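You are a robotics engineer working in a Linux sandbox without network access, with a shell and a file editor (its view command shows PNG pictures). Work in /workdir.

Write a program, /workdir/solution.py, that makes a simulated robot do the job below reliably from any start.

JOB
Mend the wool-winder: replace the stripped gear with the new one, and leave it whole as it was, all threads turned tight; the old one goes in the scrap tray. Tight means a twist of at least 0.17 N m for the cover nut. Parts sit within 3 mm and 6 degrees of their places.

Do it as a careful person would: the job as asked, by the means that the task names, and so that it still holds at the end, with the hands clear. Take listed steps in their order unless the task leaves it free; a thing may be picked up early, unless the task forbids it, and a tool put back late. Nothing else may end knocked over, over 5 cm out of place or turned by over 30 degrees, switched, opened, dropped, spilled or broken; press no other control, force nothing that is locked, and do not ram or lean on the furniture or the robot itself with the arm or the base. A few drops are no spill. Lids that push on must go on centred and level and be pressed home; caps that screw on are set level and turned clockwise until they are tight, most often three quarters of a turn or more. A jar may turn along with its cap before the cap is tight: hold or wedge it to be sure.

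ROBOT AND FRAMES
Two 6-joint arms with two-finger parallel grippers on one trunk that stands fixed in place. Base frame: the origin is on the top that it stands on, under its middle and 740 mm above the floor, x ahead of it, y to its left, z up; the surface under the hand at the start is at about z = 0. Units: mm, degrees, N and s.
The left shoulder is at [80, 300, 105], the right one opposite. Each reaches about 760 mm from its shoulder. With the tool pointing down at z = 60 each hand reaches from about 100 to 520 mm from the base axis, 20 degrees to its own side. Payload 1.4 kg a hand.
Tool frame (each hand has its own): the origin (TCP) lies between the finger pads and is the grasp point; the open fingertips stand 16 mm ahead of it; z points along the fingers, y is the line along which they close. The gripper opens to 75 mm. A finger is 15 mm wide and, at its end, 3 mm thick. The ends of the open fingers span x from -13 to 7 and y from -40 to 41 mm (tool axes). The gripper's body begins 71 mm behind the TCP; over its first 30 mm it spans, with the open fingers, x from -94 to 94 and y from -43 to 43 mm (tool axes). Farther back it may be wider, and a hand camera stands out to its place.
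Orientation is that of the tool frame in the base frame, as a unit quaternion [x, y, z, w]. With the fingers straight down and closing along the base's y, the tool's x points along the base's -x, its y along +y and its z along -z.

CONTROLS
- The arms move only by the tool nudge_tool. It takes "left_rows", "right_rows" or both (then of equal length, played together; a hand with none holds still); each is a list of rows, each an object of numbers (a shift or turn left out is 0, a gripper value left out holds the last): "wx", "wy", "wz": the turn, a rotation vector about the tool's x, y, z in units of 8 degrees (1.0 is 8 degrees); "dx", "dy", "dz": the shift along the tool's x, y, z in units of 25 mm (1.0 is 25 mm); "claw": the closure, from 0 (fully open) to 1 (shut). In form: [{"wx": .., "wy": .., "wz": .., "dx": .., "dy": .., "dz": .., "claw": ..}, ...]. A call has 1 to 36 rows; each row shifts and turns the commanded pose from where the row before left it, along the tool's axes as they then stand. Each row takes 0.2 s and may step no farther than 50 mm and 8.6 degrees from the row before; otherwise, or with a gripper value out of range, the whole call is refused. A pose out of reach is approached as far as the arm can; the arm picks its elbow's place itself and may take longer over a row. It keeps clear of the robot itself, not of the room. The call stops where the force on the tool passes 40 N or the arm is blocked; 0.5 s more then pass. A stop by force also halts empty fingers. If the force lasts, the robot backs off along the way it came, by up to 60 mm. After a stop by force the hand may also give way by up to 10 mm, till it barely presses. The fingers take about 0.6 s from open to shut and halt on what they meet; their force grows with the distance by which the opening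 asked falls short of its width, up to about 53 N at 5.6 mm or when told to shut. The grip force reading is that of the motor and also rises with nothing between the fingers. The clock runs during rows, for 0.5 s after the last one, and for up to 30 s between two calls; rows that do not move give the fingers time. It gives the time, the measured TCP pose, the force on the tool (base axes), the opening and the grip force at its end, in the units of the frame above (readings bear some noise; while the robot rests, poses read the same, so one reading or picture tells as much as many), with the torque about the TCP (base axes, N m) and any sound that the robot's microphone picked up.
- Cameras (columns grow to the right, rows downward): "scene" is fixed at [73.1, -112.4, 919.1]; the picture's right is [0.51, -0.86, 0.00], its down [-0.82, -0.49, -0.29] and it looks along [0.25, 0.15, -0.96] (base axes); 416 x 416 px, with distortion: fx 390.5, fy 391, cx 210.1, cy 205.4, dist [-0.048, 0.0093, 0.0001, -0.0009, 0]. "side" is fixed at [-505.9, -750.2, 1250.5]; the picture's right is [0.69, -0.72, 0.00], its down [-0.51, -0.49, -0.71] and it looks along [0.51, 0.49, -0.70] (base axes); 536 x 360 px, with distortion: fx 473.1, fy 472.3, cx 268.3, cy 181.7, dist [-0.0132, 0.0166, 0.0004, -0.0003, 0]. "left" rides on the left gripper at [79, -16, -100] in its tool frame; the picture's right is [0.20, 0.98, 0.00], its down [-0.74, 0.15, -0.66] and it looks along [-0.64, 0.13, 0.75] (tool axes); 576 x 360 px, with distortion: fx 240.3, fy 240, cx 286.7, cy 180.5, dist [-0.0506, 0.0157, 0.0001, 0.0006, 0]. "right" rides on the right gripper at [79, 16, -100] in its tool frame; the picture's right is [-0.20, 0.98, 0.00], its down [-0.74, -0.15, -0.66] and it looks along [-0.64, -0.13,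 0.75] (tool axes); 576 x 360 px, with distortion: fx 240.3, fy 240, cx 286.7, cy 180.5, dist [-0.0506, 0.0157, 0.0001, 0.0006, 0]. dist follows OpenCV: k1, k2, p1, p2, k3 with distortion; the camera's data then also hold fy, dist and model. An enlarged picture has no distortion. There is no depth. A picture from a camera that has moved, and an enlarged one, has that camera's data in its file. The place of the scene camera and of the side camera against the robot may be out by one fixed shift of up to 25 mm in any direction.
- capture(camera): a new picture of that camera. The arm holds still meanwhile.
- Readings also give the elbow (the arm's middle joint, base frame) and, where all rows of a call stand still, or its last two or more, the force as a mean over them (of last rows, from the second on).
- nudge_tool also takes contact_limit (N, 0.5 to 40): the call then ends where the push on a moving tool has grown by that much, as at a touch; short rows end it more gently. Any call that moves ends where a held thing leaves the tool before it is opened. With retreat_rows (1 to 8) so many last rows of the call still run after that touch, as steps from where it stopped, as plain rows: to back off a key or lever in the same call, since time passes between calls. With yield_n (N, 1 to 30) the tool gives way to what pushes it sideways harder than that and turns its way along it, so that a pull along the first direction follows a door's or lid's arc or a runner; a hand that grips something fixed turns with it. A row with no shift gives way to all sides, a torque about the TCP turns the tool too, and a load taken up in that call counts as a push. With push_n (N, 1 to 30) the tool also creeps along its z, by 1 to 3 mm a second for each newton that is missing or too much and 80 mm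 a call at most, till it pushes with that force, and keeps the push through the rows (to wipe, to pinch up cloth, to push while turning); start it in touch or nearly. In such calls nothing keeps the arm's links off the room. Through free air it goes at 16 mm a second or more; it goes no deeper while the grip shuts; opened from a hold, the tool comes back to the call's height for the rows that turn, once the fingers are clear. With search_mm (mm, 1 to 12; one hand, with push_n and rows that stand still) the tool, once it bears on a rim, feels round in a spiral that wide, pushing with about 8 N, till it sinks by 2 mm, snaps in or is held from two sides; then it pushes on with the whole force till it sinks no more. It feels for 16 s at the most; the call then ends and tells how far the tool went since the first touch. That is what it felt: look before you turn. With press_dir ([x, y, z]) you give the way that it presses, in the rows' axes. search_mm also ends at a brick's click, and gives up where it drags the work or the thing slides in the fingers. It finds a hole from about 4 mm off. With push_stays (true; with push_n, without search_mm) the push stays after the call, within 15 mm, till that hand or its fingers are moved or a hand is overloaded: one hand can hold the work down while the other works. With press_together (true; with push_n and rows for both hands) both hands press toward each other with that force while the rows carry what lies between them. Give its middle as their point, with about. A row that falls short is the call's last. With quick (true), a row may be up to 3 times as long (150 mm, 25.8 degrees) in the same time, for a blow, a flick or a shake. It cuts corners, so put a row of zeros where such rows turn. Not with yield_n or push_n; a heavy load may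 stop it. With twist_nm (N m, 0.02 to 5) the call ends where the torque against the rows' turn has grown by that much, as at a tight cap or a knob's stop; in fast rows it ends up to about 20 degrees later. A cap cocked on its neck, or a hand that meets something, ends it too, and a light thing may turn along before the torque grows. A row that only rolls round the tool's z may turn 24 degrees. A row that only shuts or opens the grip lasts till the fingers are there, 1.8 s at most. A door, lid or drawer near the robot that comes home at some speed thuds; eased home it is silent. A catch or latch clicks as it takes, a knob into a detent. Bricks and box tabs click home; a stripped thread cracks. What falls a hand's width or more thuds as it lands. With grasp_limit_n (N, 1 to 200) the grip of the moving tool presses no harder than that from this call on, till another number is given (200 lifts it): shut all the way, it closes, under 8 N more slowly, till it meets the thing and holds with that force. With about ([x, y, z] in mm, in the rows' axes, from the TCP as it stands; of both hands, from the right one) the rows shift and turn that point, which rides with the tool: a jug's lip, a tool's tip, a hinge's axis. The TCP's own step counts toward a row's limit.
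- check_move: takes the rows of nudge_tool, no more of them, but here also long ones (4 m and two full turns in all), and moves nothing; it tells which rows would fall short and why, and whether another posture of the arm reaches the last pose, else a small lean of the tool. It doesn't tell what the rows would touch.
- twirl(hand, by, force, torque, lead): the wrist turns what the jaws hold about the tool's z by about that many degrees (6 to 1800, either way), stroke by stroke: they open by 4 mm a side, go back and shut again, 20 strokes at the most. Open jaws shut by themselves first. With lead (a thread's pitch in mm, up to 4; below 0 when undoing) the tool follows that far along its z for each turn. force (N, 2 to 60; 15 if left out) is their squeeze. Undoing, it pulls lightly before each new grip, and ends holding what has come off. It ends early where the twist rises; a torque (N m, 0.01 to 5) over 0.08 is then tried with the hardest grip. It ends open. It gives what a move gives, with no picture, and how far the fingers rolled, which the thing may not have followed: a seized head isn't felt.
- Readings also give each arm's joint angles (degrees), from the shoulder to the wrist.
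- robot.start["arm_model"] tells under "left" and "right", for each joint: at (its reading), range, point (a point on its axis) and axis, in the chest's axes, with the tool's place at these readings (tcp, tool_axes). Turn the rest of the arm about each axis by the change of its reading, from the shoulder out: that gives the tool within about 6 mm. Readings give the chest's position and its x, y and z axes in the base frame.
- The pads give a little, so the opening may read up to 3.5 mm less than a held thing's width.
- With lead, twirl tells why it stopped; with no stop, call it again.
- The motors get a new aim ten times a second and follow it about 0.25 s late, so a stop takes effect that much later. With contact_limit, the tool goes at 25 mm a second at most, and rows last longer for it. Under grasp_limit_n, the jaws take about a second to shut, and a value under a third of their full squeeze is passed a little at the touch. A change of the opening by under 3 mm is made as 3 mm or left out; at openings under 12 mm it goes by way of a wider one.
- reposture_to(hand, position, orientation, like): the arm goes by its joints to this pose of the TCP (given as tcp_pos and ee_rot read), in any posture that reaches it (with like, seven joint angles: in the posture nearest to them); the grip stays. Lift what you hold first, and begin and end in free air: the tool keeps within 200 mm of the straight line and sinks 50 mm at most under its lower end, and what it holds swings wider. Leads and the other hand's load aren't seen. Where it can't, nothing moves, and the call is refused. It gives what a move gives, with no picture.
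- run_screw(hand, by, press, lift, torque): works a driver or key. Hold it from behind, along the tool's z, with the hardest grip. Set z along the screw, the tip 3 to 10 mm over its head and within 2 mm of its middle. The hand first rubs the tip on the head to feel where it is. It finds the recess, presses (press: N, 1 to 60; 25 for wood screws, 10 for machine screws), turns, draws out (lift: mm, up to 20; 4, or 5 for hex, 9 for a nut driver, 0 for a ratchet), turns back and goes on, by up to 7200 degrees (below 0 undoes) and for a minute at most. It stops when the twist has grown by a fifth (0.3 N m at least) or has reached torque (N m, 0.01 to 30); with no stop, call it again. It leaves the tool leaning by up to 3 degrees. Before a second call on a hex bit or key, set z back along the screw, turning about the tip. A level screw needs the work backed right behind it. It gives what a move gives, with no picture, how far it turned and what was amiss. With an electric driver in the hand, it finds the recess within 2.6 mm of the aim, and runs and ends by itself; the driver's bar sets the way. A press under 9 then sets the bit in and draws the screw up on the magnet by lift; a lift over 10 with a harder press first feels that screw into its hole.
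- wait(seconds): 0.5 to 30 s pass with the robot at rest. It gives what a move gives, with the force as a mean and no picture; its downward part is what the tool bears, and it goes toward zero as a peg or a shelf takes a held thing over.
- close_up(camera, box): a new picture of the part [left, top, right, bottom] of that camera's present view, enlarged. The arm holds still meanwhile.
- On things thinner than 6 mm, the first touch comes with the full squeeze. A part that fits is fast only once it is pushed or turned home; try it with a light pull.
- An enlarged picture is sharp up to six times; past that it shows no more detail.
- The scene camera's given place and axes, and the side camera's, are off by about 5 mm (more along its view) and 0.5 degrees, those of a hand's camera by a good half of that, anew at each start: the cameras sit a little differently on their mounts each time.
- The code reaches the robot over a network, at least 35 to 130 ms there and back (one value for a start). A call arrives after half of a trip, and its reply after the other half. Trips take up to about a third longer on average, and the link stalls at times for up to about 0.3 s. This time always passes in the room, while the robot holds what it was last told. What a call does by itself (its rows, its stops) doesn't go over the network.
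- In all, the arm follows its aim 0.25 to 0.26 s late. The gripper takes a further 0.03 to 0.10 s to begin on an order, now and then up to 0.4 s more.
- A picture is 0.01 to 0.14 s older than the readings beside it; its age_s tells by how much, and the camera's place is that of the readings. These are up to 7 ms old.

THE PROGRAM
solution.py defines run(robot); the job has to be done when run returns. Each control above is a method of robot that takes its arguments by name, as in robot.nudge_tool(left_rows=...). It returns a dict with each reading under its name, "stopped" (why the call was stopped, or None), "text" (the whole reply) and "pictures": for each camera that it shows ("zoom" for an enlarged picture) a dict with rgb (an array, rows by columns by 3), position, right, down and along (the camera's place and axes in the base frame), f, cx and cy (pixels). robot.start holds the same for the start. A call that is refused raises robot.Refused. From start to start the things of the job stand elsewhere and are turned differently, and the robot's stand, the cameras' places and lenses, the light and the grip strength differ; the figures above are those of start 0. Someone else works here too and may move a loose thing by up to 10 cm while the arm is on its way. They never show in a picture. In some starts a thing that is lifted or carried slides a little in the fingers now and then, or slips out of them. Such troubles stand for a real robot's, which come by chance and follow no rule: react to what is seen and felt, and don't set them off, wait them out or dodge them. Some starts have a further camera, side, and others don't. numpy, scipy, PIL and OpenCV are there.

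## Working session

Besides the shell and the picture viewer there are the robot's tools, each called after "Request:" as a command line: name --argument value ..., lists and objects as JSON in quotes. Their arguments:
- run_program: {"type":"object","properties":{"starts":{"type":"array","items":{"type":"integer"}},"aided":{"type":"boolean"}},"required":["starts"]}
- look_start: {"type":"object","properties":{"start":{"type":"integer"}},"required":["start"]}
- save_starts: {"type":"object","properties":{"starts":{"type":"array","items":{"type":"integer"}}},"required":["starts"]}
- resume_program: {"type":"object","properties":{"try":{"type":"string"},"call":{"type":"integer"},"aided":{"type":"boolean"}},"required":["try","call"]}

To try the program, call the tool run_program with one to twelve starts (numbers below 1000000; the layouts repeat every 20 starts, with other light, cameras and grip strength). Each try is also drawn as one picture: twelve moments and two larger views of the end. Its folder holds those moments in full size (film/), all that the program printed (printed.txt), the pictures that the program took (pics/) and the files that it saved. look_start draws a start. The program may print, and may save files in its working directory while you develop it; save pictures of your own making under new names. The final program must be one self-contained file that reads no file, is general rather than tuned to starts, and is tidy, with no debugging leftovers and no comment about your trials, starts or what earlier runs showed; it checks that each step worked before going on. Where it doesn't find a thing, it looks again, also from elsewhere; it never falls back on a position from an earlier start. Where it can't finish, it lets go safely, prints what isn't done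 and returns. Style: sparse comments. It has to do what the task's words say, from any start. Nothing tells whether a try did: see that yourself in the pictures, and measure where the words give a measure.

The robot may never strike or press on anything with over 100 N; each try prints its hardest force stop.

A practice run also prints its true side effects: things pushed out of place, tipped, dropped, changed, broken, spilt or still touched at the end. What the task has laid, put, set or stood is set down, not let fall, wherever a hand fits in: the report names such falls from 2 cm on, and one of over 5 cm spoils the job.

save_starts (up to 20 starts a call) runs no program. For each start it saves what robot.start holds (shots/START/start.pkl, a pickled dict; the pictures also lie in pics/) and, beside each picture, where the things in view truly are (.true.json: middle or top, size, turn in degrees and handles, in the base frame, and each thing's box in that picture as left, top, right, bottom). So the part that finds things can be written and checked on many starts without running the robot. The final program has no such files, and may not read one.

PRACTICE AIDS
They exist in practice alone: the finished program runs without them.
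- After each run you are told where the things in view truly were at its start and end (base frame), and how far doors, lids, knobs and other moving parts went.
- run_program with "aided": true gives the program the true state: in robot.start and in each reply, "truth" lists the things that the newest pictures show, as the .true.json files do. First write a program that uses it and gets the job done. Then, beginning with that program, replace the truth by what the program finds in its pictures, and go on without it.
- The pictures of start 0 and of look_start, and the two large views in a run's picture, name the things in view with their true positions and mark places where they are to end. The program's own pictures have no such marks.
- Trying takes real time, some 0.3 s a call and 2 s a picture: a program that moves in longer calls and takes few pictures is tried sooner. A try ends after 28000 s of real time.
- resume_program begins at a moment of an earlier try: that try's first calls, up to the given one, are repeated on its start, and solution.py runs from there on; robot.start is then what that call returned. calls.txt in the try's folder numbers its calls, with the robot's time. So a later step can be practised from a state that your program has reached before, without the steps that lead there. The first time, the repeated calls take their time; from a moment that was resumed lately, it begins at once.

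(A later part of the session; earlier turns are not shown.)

Request:
run_program --starts '[112,113,114,115,116,117,118,119,122,123,128,129]' --aided true

```text
start 112: the program ran to its end; ended at 2861 s after 1790 calls; force stops 0; side effects: none; picture: runs/020_start112/film.png
truly, at the start (base frame, mm): winder base middle [334.0, 187.0, 52.0], turned -90.0 degrees; gear cover middle [334.0, 202.0, 48.0], turned -90.0 degrees; drive gear middle [334.0, 239.0, 38.0], turned -90.0 degrees; new gear middle [186.0, -96.0, 15.0], turned -55.0 degrees; cover nut middle [333.0, 293.0, 53.0], turned -90.0 degrees; cover nut middle [335.0, 111.0, 53.0], turned -90.0 degrees; hand wheel middle [334.0, 239.0, 65.0], turned -90.0 degrees; winding cone middle [334.0, 164.0, 84.0], turned -78.0 degrees; stripped gear middle [334.0, 194.0, 29.0], turned -82.0 degrees; scrap top [352.0, -218.0, 10.0], turned -89.0 degrees; scrap tray middle [352.0, -218.0, 17.0], turned -89.0 degrees; winder leaflet middle [572.0, 159.0, 133.0], turned -86.0 degrees; project board middle [285.0, 75.0, 3.0], turned -89.0 degrees
truly, at the end (base frame, mm): winder base middle [334.0, 188.0, 52.0], turned -89.0 degrees; gear cover middle [246.0, 158.0, 16.0], turned -89.0 degrees; drive gear middle [334.0, 240.0, 38.0], turned -90.0 degrees; new gear middle [345.0, 133.0, 31.0], turned -115.0 degrees; spindle gear middle [335.0, 165.0, 38.0], turned -79.0 degrees; cover nut middle [165.0, 19.0, 18.0], turned 166.0 degrees; cover nut middle [333.0, 3.0, 15.0], turned 68.0 degrees; hand wheel middle [347.0, 388.0, 25.0], turned 1.0 degrees; winding cone middle [232.0, 496.0, 18.0], turned -4.0 degrees; stripped gear middle [228.0, 338.0, 15.0], turned 158.0 degrees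; scrap top [352.0, -218.0, 10.0], turned -89.0 degrees; scrap tray middle [352.0, -218.0, 17.0], turned -89.0 degrees; project board middle [285.0, 76.0, 3.0], turned -89.0 degrees

start 113: the program ran to its end; ended at 1828 s after 1303 calls; force stops 0; side effects: none; picture: runs/020_start113/film.png
truly, at the start (base frame, mm): winder base middle [221.0, 203.0, 52.0], turned -92.0 degrees; gear cover middle [221.0, 218.0, 48.0], turned -92.0 degrees; drive gear middle [222.0, 255.0, 38.0], turned -92.0 degrees; new gear middle [198.0, 12.0, 15.0], turned 102.0 degrees; cover nut middle [224.0, 309.0, 53.0], turned -92.0 degrees; cover nut middle [218.0, 127.0, 53.0], turned -92.0 degrees; hand wheel middle [222.0, 255.0, 65.0], turned -92.0 degrees; winding cone middle [220.0, 180.0, 84.0], turned -81.0 degrees; scrap top [373.0, -257.0, 10.0], turned -86.0 degrees; scrap tray middle [373.0, -257.0, 17.0], turned -86.0 degrees; winder leaflet middle [580.0, 80.0, 133.0], turned -90.0 degrees; project board middle [291.0, 33.0, 3.0], turned -86.0 degrees
truly, at the end (base frame, mm): winder base middle [221.0, 205.0, 52.0], turned -92.0 degrees; gear cover middle [315.0, 212.0, 16.0], turned -92.0 degrees; drive gear middle [223.0, 257.0, 38.0], turned -93.0 degrees; new gear middle [199.0, -23.0, 15.0], turned -35.0 degrees; spindle gear middle [221.0, 182.0, 38.0], turned -81.0 degrees; cover nut middle [364.0, 373.0, 15.0], turned -16.0 degrees; cover nut middle [241.0, 39.0, 15.0], turned -28.0 degrees; hand wheel middle [219.0, -119.0, 25.0], turned 157.0 degrees; winding cone middle [340.0, 22.0, 44.0], turned -146.0 degrees; stripped gear middle [284.0, -41.0, 15.0], turned 134.0 degrees; scrap top [373.0, -257.0, 10.0], turned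 -86.0 degrees; scrap tray middle [373.0, -257.0, 17.0], turned -86.0 degrees

start 114: the program ran to its end; ended at 1875 s after 1331 calls; force stops 0; side effects: none; picture: runs/020_start114/film.png
truly, at the start (base frame, mm): winder base middle [290.0, 43.0, 52.0], turned -130.0 degrees; gear cover middle [300.0, 54.0, 48.0], turned -130.0 degrees; drive gear middle [323.0, 83.0, 38.0], turned -130.0 degrees; new gear middle [193.0, -165.0, 15.0], turned -178.0 degrees; spindle gear middle [275.0, 25.0, 38.0], turned -118.0 degrees; cover nut middle [357.0, 124.0, 53.0], turned -130.0 degrees; cover nut middle [242.0, -16.0, 53.0], turned -130.0 degrees; hand wheel middle [323.0, 83.0, 65.0], turned -130.0 degrees; winding cone middle [275.0, 25.0, 84.0], turned -118.0 degrees; stripped gear middle [294.0, 48.0, 29.0], turned -122.0 degrees; scrap top [223.0, -379.0, 10.0], turned -73.0 degrees; scrap tray middle [223.0, -379.0, 17.0], turned -73.0 degrees; project board middle [298.0, -92.0, 3.0], turned -90.0 degrees; winder leaflet middle [566.0, -44.0, 133.0], turned -90.0 degrees
truly, at the end (base frame, mm): winder base middle [290.0, 42.0, 52.0], turned -130.0 degrees; gear cover middle [334.0, -36.0, 16.0], turned -130.0 degrees; drive gear middle [324.0, 81.0, 38.0], turned -130.0 degrees; new gear middle [380.0, -108.0, 15.0], turned 70.0 degrees; spindle gear middle [275.0, 24.0, 38.0], turned -122.0 degrees; cover nut middle [377.0, 212.0, 15.0], turned 34.0 degrees; cover nut middle [186.0, -105.0, 15.0], turned -114.0 degrees; hand wheel middle [293.0, 216.0, 25.0], turned 109.0 degrees; winding cone middle [208.0, 184.0, 44.0], turned -106.0 degrees; stripped gear middle [207.0, 100.0, 15.0], turned -173.0 degrees;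 scrap top [223.0, -379.0, 10.0], turned -73.0 degrees; scrap tray middle [223.0, -379.0, 17.0], turned -73.0 degrees; project board middle [297.0, -92.0, 3.0], turned -90.0 degrees

start 115: the program ran to its end; ended at 2310 s after 1579 calls; force stops 0; side effects: none; picture: runs/020_start115/film.png
truly, at the start (base frame, mm): winder base middle [224.0, 164.0, 52.0], turned -79.0 degrees; gear cover middle [221.0, 179.0, 48.0], turned -79.0 degrees; drive gear middle [214.0, 215.0, 38.0], turned -79.0 degrees; new gear middle [228.0, -285.0, 15.0], turned -98.0 degrees; cover nut middle [204.0, 268.0, 53.0], turned -79.0 degrees; cover nut middle [238.0, 89.0, 53.0], turned -79.0 degrees; hand wheel middle [214.0, 215.0, 65.0], turned -79.0 degrees; winding cone middle [228.0, 141.0, 84.0], turned -68.0 degrees; scrap top [371.0, -324.0, 10.0], turned -87.0 degrees; scrap tray middle [371.0, -324.0, 17.0], turned -87.0 degrees; winder leaflet middle [576.0, -132.0, 133.0], turned -87.0 degrees; project board middle [296.0, -32.0, 3.0], turned -87.0 degrees
truly, at the end (base frame, mm): winder base middle [225.0, 164.0, 52.0], turned -80.0 degrees; gear cover middle [326.0, 138.0, 16.0], turned -84.0 degrees; drive gear middle [216.0, 215.0, 38.0], turned -79.0 degrees; new gear middle [211.0, -24.0, 15.0], turned 34.0 degrees; spindle gear middle [229.0, 141.0, 38.0], turned -70.0 degrees; cover nut middle [204.0, -99.0, 15.0], turned 143.0 degrees; cover nut middle [385.0, 211.0, 15.0], turned 170.0 degrees; hand wheel middle [622.0, 183.0, 9.0], turned 43.0 degrees; winding cone middle [385.0, -49.0, 44.0], turned -37.0 degrees; stripped gear middle [300.0, -33.0, 15.0], turned 114.0 degrees; scrap top [371.0, -324.0, 10.0], turned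 -87.0 degrees; scrap tray middle [371.0, -324.0, 17.0], turned -87.0 degrees

start 116: the program ran to its end; ended at 1694 s after 1289 calls; force stops 0; side effects: none; picture: runs/020_start116/film.png
truly, at the start (base frame, mm): winder base middle [320.0, 130.0, 52.0], turned -67.0 degrees; gear cover middle [314.0, 144.0, 48.0], turned -67.0 degrees; drive gear middle [299.0, 178.0, 38.0], turned -67.0 degrees; new gear middle [211.0, -48.0, 15.0], turned -113.0 degrees; cover nut middle [278.0, 227.0, 53.0], turned -67.0 degrees; cover nut middle [350.0, 60.0, 53.0], turned -67.0 degrees; hand wheel middle [299.0, 178.0, 65.0], turned -67.0 degrees; winding cone middle [329.0, 109.0, 84.0], turned -55.0 degrees; scrap top [247.0, -243.0, 10.0], turned 85.0 degrees; scrap tray middle [247.0, -243.0, 17.0], turned 85.0 degrees; winder leaflet middle [580.0, 80.0, 133.0], turned -90.0 degrees; project board middle [298.0, 46.0, 3.0], turned -85.0 degrees
truly, at the end (base frame, mm): winder base middle [320.0, 131.0, 52.0], turned -66.0 degrees; gear cover middle [232.0, 103.0, 16.0], turned -66.0 degrees; drive gear middle [299.0, 178.0, 38.0], turned -66.0 degrees; new gear middle [223.0, -78.0, 15.0], turned 179.0 degrees; spindle gear middle [330.0, 109.0, 38.0], turned -50.0 degrees; cover nut middle [374.0, 259.0, 15.0], turned 16.0 degrees; cover nut middle [190.0, 28.0, 15.0], turned -161.0 degrees; hand wheel middle [318.0, 352.0, 25.0], turned 127.0 degrees; winding cone middle [204.0, 369.0, 44.0], turned 31.0 degrees; stripped gear middle [391.0, 200.0, 15.0], turned -136.0 degrees; scrap top [247.0, -243.0, 10.0], turned 85.0 degrees; scrap tray middle [247.0, -243.0, 17.0], turned 85.0 degrees; project board middle [298.0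, 46.0, 3.0], turned -85.0 degrees

start 117: the program ran to its end; ended at 2643 s after 1715 calls; force stops 0; side effects: none; picture: runs/020_start117/film.png
truly, at the start (base frame, mm): winder base middle [278.0, 106.0, 52.0], turned -102.0 degrees; gear cover middle [281.0, 121.0, 48.0], turned -102.0 degrees; drive gear middle [288.0, 157.0, 38.0], turned -102.0 degrees; new gear middle [168.0, 32.0, 15.0], turned 48.0 degrees; cover nut middle [299.0, 210.0, 53.0], turned -102.0 degrees; cover nut middle [263.0, 32.0, 53.0], turned -102.0 degrees; hand wheel middle [288.0, 157.0, 65.0], turned -102.0 degrees; winding cone middle [273.0, 84.0, 84.0], turned -90.0 degrees; stripped gear middle [279.0, 113.0, 29.0], turned -94.0 degrees; scrap top [310.0, -340.0, 10.0], turned -13.0 degrees; scrap tray middle [310.0, -340.0, 17.0], turned -13.0 degrees; project board middle [306.0, -85.0, 3.0], turned -89.0 degrees; winder leaflet middle [566.0, -61.0, 133.0], turned -90.0 degrees
truly, at the end (base frame, mm): winder base middle [278.0, 106.0, 52.0], turned -102.0 degrees; gear cover middle [298.0, 390.0, 10.0], turned -179.0 degrees; drive gear middle [288.0, 157.0, 38.0], turned -102.0 degrees; new gear middle [131.0, 20.0, 9.0], turned -124.0 degrees; spindle gear middle [273.0, 83.0, 38.0], turned -91.0 degrees; cover nut middle [227.0, -60.0, 15.0], turned 81.0 degrees; cover nut middle [241.0, 328.0, 9.0], turned 93.0 degrees; hand wheel middle [395.0, 133.0, 25.0], turned -56.0 degrees; winding cone middle [228.0, -163.0, 44.0], turned 13.0 degrees; stripped gear middle [316.0, -228.0, 15.0], turned 60.0 degrees; scrap top [310.0, -340.0, 10.0], turned -13.0 degrees; scrap tray middle [310.0, -340.0, 17.0], turned -13.0 degrees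; project board middle [306.0, -85.0, 3.0], turned -89.0 degrees

start 118: the program ran to its end; ended at 2299 s after 1573 calls; force stops 0; side effects: none; picture: runs/020_start118/film.png
truly, at the start (base frame, mm): winder base middle [323.0, 163.0, 52.0], turned -117.0 degrees; gear cover middle [330.0, 176.0, 48.0], turned -117.0 degrees; drive gear middle [347.0, 210.0, 38.0], turned -117.0 degrees; new gear middle [196.0, -53.0, 15.0], turned 147.0 degrees; cover nut middle [371.0, 258.0, 53.0], turned -117.0 degrees; cover nut middle [289.0, 95.0, 53.0], turned -117.0 degrees; hand wheel middle [347.0, 210.0, 65.0], turned -117.0 degrees; winding cone middle [313.0, 143.0, 84.0], turned -105.0 degrees; stripped gear middle [326.0, 169.0, 29.0], turned -109.0 degrees; scrap top [225.0, -170.0, 10.0], turned -102.0 degrees; project board middle [302.0, 124.0, 3.0], turned -87.0 degrees; scrap tray middle [225.0, -170.0, 17.0], turned -102.0 degrees; winder leaflet middle [578.0, 115.0, 133.0], turned -90.0 degrees
truly, at the end (base frame, mm): winder base middle [323.0, 163.0, 52.0], turned -116.0 degrees; gear cover middle [255.0, 239.0, 16.0], turned -117.0 degrees; drive gear middle [346.0, 210.0, 38.0], turned -117.0 degrees; new gear middle [302.0, 446.0, 15.0], turned -130.0 degrees; spindle gear middle [312.0, 143.0, 38.0], turned -108.0 degrees; cover nut middle [211.0, 8.0, 15.0], turned 148.0 degrees; cover nut middle [390.0, 66.0, 15.0], turned -23.0 degrees; hand wheel middle [354.0, 379.0, 25.0], turned 101.0 degrees; winding cone middle [271.0, 385.0, 44.0], turned -43.0 degrees; stripped gear middle [356.0, 6.0, 15.0], turned -145.0 degrees; scrap top [225.0, -170.0, 10.0], turned -102.0 degrees; scrap tray middle [225.0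, -170.0, 17.0], turned -102.0 degrees; project board middle [302.0, 124.0, 3.0], turned -87.0 degrees

start 119: the program ran to its end; ended at 2016 s after 1503 calls; force stops 0; side effects: none; picture: runs/020_start119/film.png
truly, at the start (base frame, mm): winder base middle [332.0, 29.0, 52.0], turned -93.0 degrees; gear cover middle [333.0, 44.0, 48.0], turned -93.0 degrees; drive gear middle [335.0, 80.0, 38.0], turned -93.0 degrees; new gear middle [320.0, -195.0, 15.0], turned -105.0 degrees; cover nut middle [338.0, 134.0, 53.0], turned -93.0 degrees; cover nut middle [327.0, -47.0, 53.0], turned -93.0 degrees; hand wheel middle [335.0, 80.0, 65.0], turned -93.0 degrees; winding cone middle [330.0, 6.0, 84.0], turned -82.0 degrees; scrap top [173.0, 7.0, 10.0], turned 86.0 degrees; winder leaflet middle [583.0, 106.0, 133.0], turned -89.0 degrees; project board middle [316.0, 55.0, 3.0], turned -89.0 degrees; scrap tray middle [172.0, 7.0, 17.0], turned 86.0 degrees
truly, at the end (base frame, mm): winder base middle [332.0, 28.0, 52.0], turned -93.0 degrees; gear cover middle [254.0, 77.0, 16.0], turned -93.0 degrees; drive gear middle [335.0, 81.0, 38.0], turned -93.0 degrees; new gear middle [231.0, -91.0, 15.0], turned 13.0 degrees; spindle gear middle [331.0, 6.0, 38.0], turned -82.0 degrees; cover nut middle [375.0, 170.0, 18.0], turned 50.0 degrees; cover nut middle [423.0, 75.0, 15.0], turned 5.0 degrees; hand wheel middle [364.0, 256.0, 25.0], turned -84.0 degrees; winding cone middle [387.0, 375.0, 44.0], turned -51.0 degrees; stripped gear middle [278.0, 245.0, 15.0], turned 176.0 degrees; scrap top [173.0, 7.0, 10.0], turned 86.0 degrees

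start 122: the program ran to its end; ended at 1888 s after 1332 calls; force stops 0; side effects: none; picture: runs/020_start122/film.png
truly, at the start (base frame, mm): winder base middle [298.0, 108.0, 52.0], turned -100.0 degrees; gear cover middle [301.0, 122.0, 48.0], turned -100.0 degrees; drive gear middle [307.0, 159.0, 38.0], turned -100.0 degrees; new gear middle [248.0, -284.0, 15.0], turned 46.0 degrees; cover nut middle [317.0, 212.0, 53.0], turned -100.0 degrees; cover nut middle [285.0, 33.0, 53.0], turned -100.0 degrees; hand wheel middle [307.0, 159.0, 65.0], turned -100.0 degrees; winding cone middle [294.0, 85.0, 84.0], turned -89.0 degrees; scrap top [196.0, -122.0, 10.0], turned 112.0 degrees; winder leaflet middle [583.0, -78.0, 133.0], turned -89.0 degrees; scrap tray middle [196.0, -122.0, 17.0], turned 112.0 degrees; project board middle [317.0, -46.0, 3.0], turned -91.0 degrees
truly, at the end (base frame, mm): winder base middle [298.0, 107.0, 52.0], turned -100.0 degrees; gear cover middle [375.0, 60.0, 16.0], turned -101.0 degrees; drive gear middle [307.0, 158.0, 38.0], turned -99.0 degrees; new gear middle [266.0, -69.0, 15.0], turned -55.0 degrees; spindle gear middle [293.0, 85.0, 38.0], turned -93.0 degrees; cover nut middle [224.0, 206.0, 15.0], turned -33.0 degrees; cover nut middle [211.0, 149.0, 15.0], turned 73.0 degrees; hand wheel middle [383.0, 383.0, 19.0], turned -147.0 degrees; winding cone middle [226.0, 292.0, 44.0], turned 177.0 degrees; stripped gear middle [406.0, 263.0, 15.0], turned -82.0 degrees; scrap top [195.0, -122.0, 10.0], turned 112.0 degrees; scrap tray middle [195.0, -122.0, 17.0], turned 112.0 degrees

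start 123: the program ran to its end; ended at 2044 s after 1478 calls; force stops 0; side effects: none; picture: runs/020_start123/film.png
truly, at the start (base frame, mm): winder base middle [302.0, 102.0, 52.0], turned -87.0 degrees; gear cover middle [302.0, 117.0, 48.0], turned -87.0 degrees; drive gear middle [300.0, 153.0, 38.0], turned -87.0 degrees; new gear middle [227.0, -291.0, 15.0], turned -127.0 degrees; spindle gear middle [303.0, 79.0, 38.0], turned -76.0 degrees; cover nut middle [297.0, 207.0, 53.0], turned -87.0 degrees; cover nut middle [306.0, 26.0, 53.0], turned -87.0 degrees; hand wheel middle [300.0, 153.0, 65.0], turned -87.0 degrees; winding cone middle [303.0, 79.0, 84.0], turned -76.0 degrees; stripped gear middle [302.0, 109.0, 29.0], turned -80.0 degrees; scrap top [237.0, -188.0, 10.0], turned 21.0 degrees; scrap tray middle [237.0, -188.0, 17.0], turned 21.0 degrees; winder leaflet middle [586.0, 65.0, 133.0], turned -90.0 degrees; project board middle [303.0, -25.0, 3.0], turned -92.0 degrees; project board middle [520.0, 30.0, -207.0], turned -90.0 degrees
truly, at the end (base frame, mm): winder base middle [302.0, 102.0, 52.0], turned -87.0 degrees; gear cover middle [210.0, 145.0, 16.0], turned -87.0 degrees; drive gear middle [300.0, 154.0, 38.0], turned -87.0 degrees; new gear middle [384.0, -136.0, 15.0], turned -23.0 degrees; spindle gear middle [303.0, 80.0, 38.0], turned -75.0 degrees; cover nut middle [303.0, 271.0, 15.0], turned 72.0 degrees; cover nut middle [409.0, 80.0, 15.0], turned 0.0 degrees; hand wheel middle [405.0, 173.0, 25.0], turned -3.0 degrees; winding cone middle [397.0, 291.0, 44.0], turned 33.0 degrees; stripped gear middle [315.0, -86.0, 15.0], turned 110.0 degrees; scrap top [237.0, -188.0, 10.0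], turned 21.0 degrees; scrap tray middle [237.0, -188.0, 17.0], turned 21.0 degrees

start 128: the program ran to its end; ended at 2120 s after 1399 calls; force stops 0; side effects: none; picture: runs/020_start128/film.png
truly, at the start (base frame, mm): winder base middle [314.0, 106.0, 52.0], turned -75.0 degrees; gear cover middle [310.0, 120.0, 48.0], turned -75.0 degrees; drive gear middle [300.0, 156.0, 38.0], turned -75.0 degrees; new gear middle [203.0, -116.0, 15.0], turned 76.0 degrees; cover nut middle [286.0, 208.0, 53.0], turned -75.0 degrees; cover nut middle [334.0, 32.0, 53.0], turned -75.0 degrees; hand wheel middle [300.0, 156.0, 65.0], turned -75.0 degrees; winding cone middle [320.0, 83.0, 84.0], turned -63.0 degrees; scrap top [371.0, -249.0, 10.0], turned -89.0 degrees; scrap tray middle [371.0, -249.0, 17.0], turned -89.0 degrees; project board middle [308.0, 46.0, 3.0], turned -89.0 degrees; winder leaflet middle [581.0, 39.0, 133.0], turned -91.0 degrees
truly, at the end (base frame, mm): winder base middle [314.0, 106.0, 52.0], turned -74.0 degrees; gear cover middle [349.0, 282.0, 16.0], turned -63.0 degrees; drive gear middle [300.0, 157.0, 38.0], turned -74.0 degrees; new gear middle [230.0, 0.0, 15.0], turned -93.0 degrees; spindle gear middle [320.0, 84.0, 38.0], turned -75.0 degrees; cover nut middle [224.0, -142.0, 15.0], turned -28.0 degrees; cover nut middle [258.0, -83.0, 15.0], turned 135.0 degrees; hand wheel middle [217.0, 289.0, 25.0], turned -141.0 degrees; winding cone middle [404.0, 129.0, 44.0], turned 118.0 degrees; stripped gear middle [213.0, 85.0, 15.0], turned 168.0 degrees; scrap top [371.0, -249.0, 10.0], turned -89.0 degrees; scrap tray middle [371.0, -249.0, 17.0], turned -89.0 degrees

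start 129: the program ran to its end; ended at 1918 s after 1305 calls; force stops 0; side effects: none; picture: runs/020_start129/film.png
truly, at the start (base frame, mm): winder base middle [281.0, 212.0, 52.0], turned -89.0 degrees; gear cover middle [281.0, 227.0, 48.0], turned -89.0 degrees; drive gear middle [280.0, 264.0, 38.0], turned -89.0 degrees; new gear middle [264.0, -209.0, 15.0], turned -101.0 degrees; cover nut middle [279.0, 318.0, 53.0], turned -89.0 degrees; cover nut middle [282.0, 136.0, 53.0], turned -89.0 degrees; hand wheel middle [280.0, 264.0, 65.0], turned -89.0 degrees; winding cone middle [281.0, 189.0, 84.0], turned -78.0 degrees; stripped gear middle [281.0, 219.0, 29.0], turned -81.0 degrees; scrap top [166.0, -118.0, 10.0], turned -113.0 degrees; winder leaflet middle [580.0, 130.0, 133.0], turned -90.0 degrees; project board middle [313.0, 38.0, 3.0], turned -92.0 degrees; scrap tray middle [166.0, -118.0, 17.0], turned -113.0 degrees; project board middle [520.0, 130.0, -207.0], turned -90.0 degrees
truly, at the end (base frame, mm): winder base middle [268.0, 183.0, 52.0], turned -90.0 degrees; gear cover middle [364.0, 193.0, 16.0], turned -91.0 degrees; drive gear middle [269.0, 235.0, 38.0], turned -91.0 degrees; new gear middle [381.0, 361.0, 15.0], turned -159.0 degrees; spindle gear middle [269.0, 160.0, 38.0], turned -79.0 degrees; cover nut middle [374.0, 481.0, 9.0], turned -143.0 degrees; cover nut middle [287.0, 16.0, 15.0], turned -33.0 degrees; hand wheel middle [421.0, 222.0, 25.0], turned -160.0 degrees; winding cone middle [288.0, -57.0, 44.0], turned -120.0 degrees; stripped gear middle [215.0, -18.0, 15.0], turned -124.0 degrees; scrap top [166.0, -118.0, 10.0], turned -113.0 degrees; scrap tray middle [166.0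, -118.0, 17.0], turned -113.0 degrees
```

```bash
cd /workdir; ls; ls runs | tail -15; cat show.sh; cat build.sh; wc -l src/*; cat exp/e10.py
```

```text
build.sh
exp
mont.py
pics
runs
shots
show.sh
solution.py
src
start0
019_start109
019_start110
019_start111
020_start112
020_start113
020_start114
020_start115
020_start116
020_start117
020_start118
020_start119
020_start122
020_start123
020_start128
020_start129
#!/bin/bash
# show.sh run [grep -v patterns]
R=$(ls -d /workdir/runs/$1* | head -1); tail -n 4 $R/printed.txt
sed 's/stopped in row \([0-9]*\) (\(left\|right\) hand): the force on the tool changed by as much as was asked.*heard/touch \1 heard/; s/ heard=None//; s/  */ /g; s/\[ /[/g' $R/dev.txt | cut -c1-${W:-170}
#!/bin/bash
# build.sh            -> final solution.py ;  build.sh exp/x.py -> dev build
cd /workdir
if [ -z "$1" ]; then cat src/[a-z]_*.py | grep -Ev '^\s*(say|record|checkpoint|tell|keep_fit|keep_sheets)\(' | python3 -c "import sys; print(sys.stdin.read().rstrip())" > solution.py
else cat src/[a-z]_*.py exp/harness.py "$@" > solution.py; fi
python3 -m py_compile solution.py && rm -rf __pycache__
    74 src/a_head.py
   163 src/b_shapes.py
    64 src/c_model.py
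   218 src/d_fit.py
    12 src/d_marks.py
    70 src/d_outline.py
   124 src/e_arm.py
   197 src/f_hand.py
   220 src/g_bench.py
   324 src/h_handling.py
   250 src/h_seeking.py
   394 src/i_job.py
  2110 total


# practice only: cover insertions from deliberate offsets, then deliberate drops
class Clumsy(Job):
    def cover_tests(self):
        arm, part = self.left, self.cover
        self.pick_up(arm, part, self.belief.winder() @ part.seat)
        for r in self.rng.permutation([2.0, 2.6, 3.2, 3.8])[:3]:
            T = self.offer(arm, part.seat)
            a = self.rng.uniform(0, 2 * np.pi)
            off = np.array([r * np.cos(a), r * np.sin(a), 0, 0, 0, self.rng.normal(0, 0.4)])
            T2 = self.belief.winder() @ part.seat @ twist(off) @ inv(part.T)
            arm.settle(raised(T2, 19.5), 0.3)
            say('TEST offset', off, 'n', self.robot.n)
            h = arm.lower(T2, 2)
            for k in range(3):
                if h < 3: break
                t = self.robot.t; arm.feel_round()
                say('   felt %.1f s' % (self.robot.t - t), (arm.pose() - T)[:3, 3], turn_of(arm.pose() @ inv(T)), arm.force, [l for l in self.robot.last['text'].split('\n') if not l.startswith(('left_', 'right_', 'chest', 'time'))])
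                h = arm.lower(raised(arm.pose(), (T - arm.pose())[2, 3]), 2)
            say('RESULT %.1f' % h, (arm.pose() - T)[:3, 3]); tell(self, 'base', 'gear cover')
            if not self.lift(arm, 22 - h): raise Setback('sticks')
            self.check_grip(arm)
        self.set_down(arm, self.parking(arm))

    def drop(self, part):
        arm = self.left if self.reaches(self.left, part.T) else self.right
        self.pick_up(arm, part)
        places = self.free_places(part, self.belief.winder()[:2, 3] + self.rng.normal(0, 90, 2), [], [arm])
        goal = raised(places[0] @ inv(part.T), 18)
        if part is self.old and arm is self.right and self.rng.random() < 0.5:
            goal = frame(np.r_[self.tray.T[:2, 3], 70], goal[:3, :3])
        if not part.long:
            goals = [downward(goal[:3, 3], arm.azimuth(goal[:3, 3]) + a) for a in self.rng.uniform(-80, 80, 6)]
            goal = max(goals, key=lambda T: self.ease(arm, T, part.width, self.obstacles(arm)))
        poses = [arm.leaned(T) for T in self.way(arm, arm.pose(), goal)]
        tumble = self.rng.random() < (0.6 if part is self.wheel else 0.4) and not part.long
        if tumble:
            pitch = self.rng.choice([-1, 1]) * self.rng.uniform(25, 50)
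            tilted = [raised(goal, dz) @ frame(R=turn((0, pitch, 0))) for dz in (self.rng.uniform(15, 45), 50, 70)]
            tilted = [T for T in tilted if arm.lowest(T) > 15 and self.clearance(self.obstacles(arm), arm.line(raised(goal, (T - goal)[2, 3]), T), 75, part) > 8 and arm.slack(T, 75) > 4]
            if tilted: poses += arm.through([goal, raised(goal, (tilted[0] - goal)[2, 3]), tilted[0]])
        else:
            poses = poses[:int(self.rng.uniform(0.25, 0.9) * len(poses)) + 1]
        rows = arm.rows(poses)
        rows[-1] = dict(rows[-1], claw=float(np.clip(1 - (arm.gripped + 14) / 75, 0, 1)))
        arm.nudge(rows + [{'dz': 0.0}])
        say('DROP', part.name, 'n', self.robot.n, brief(self.pose_of(part)), 'tumble' * tumble)
        arm.jaws(0)
        raise Setback('not dropped')

    def recovered(self, part):
        say('RECOVERED', part.name); tell(self, part.name)


def run(robot):
    job = Clumsy(Logged(robot)); t0 = time.time()
    job.rng = np.random.default_rng(int(np.asarray(robot.start['pictures']['left']['rgb']).sum()))
    steps = job.plan()
    for s in steps[:6]:
        if not job.attempt(s[1], s[2:], job.recover, 4): return
    if not job.attempt(job.cover_tests, tries=1) and not job.attempt(job.recover, tries=4): return
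    if not job.attempt(job.lift_off, [job.cover], job.recover, 3): return
    if not job.attempt(steps[6][1], steps[6][2:], job.recover, 4): return
    t1 = time.time()
    order = [job.wheel, job.new, job.old, job.cone, job.wheel, job.new, job.nuts[0], job.old, job.cover, job.wheel, job.new, job.cone]
    shift = int(job.rng.integers(4))
    for part in order[shift:] + order[:shift]:
        if time.time() - t1 > 65 * 60: break
        if getattr(part, 'gone', False) or job.in_tray(part) or part.holder == 'winder': continue
        job.attempt(job.drop, [part], tries=1)
        def recover(part): job.recover(); job.recovered(part)
        if not job.attempt(recover, [part], tries=5):
            say('GAVE UP', part.name)
            if not job.attempt(job.free_hands, tries=2): return
            for p in job.parts:
                if p.lost: p.lost, p.gone = False, True
    job.attempt(job.withdraw, (), job.free_hands, 2)
print = lambda *a, _p=print, **k: _p(*a, **k) if 'file' in k else None
```

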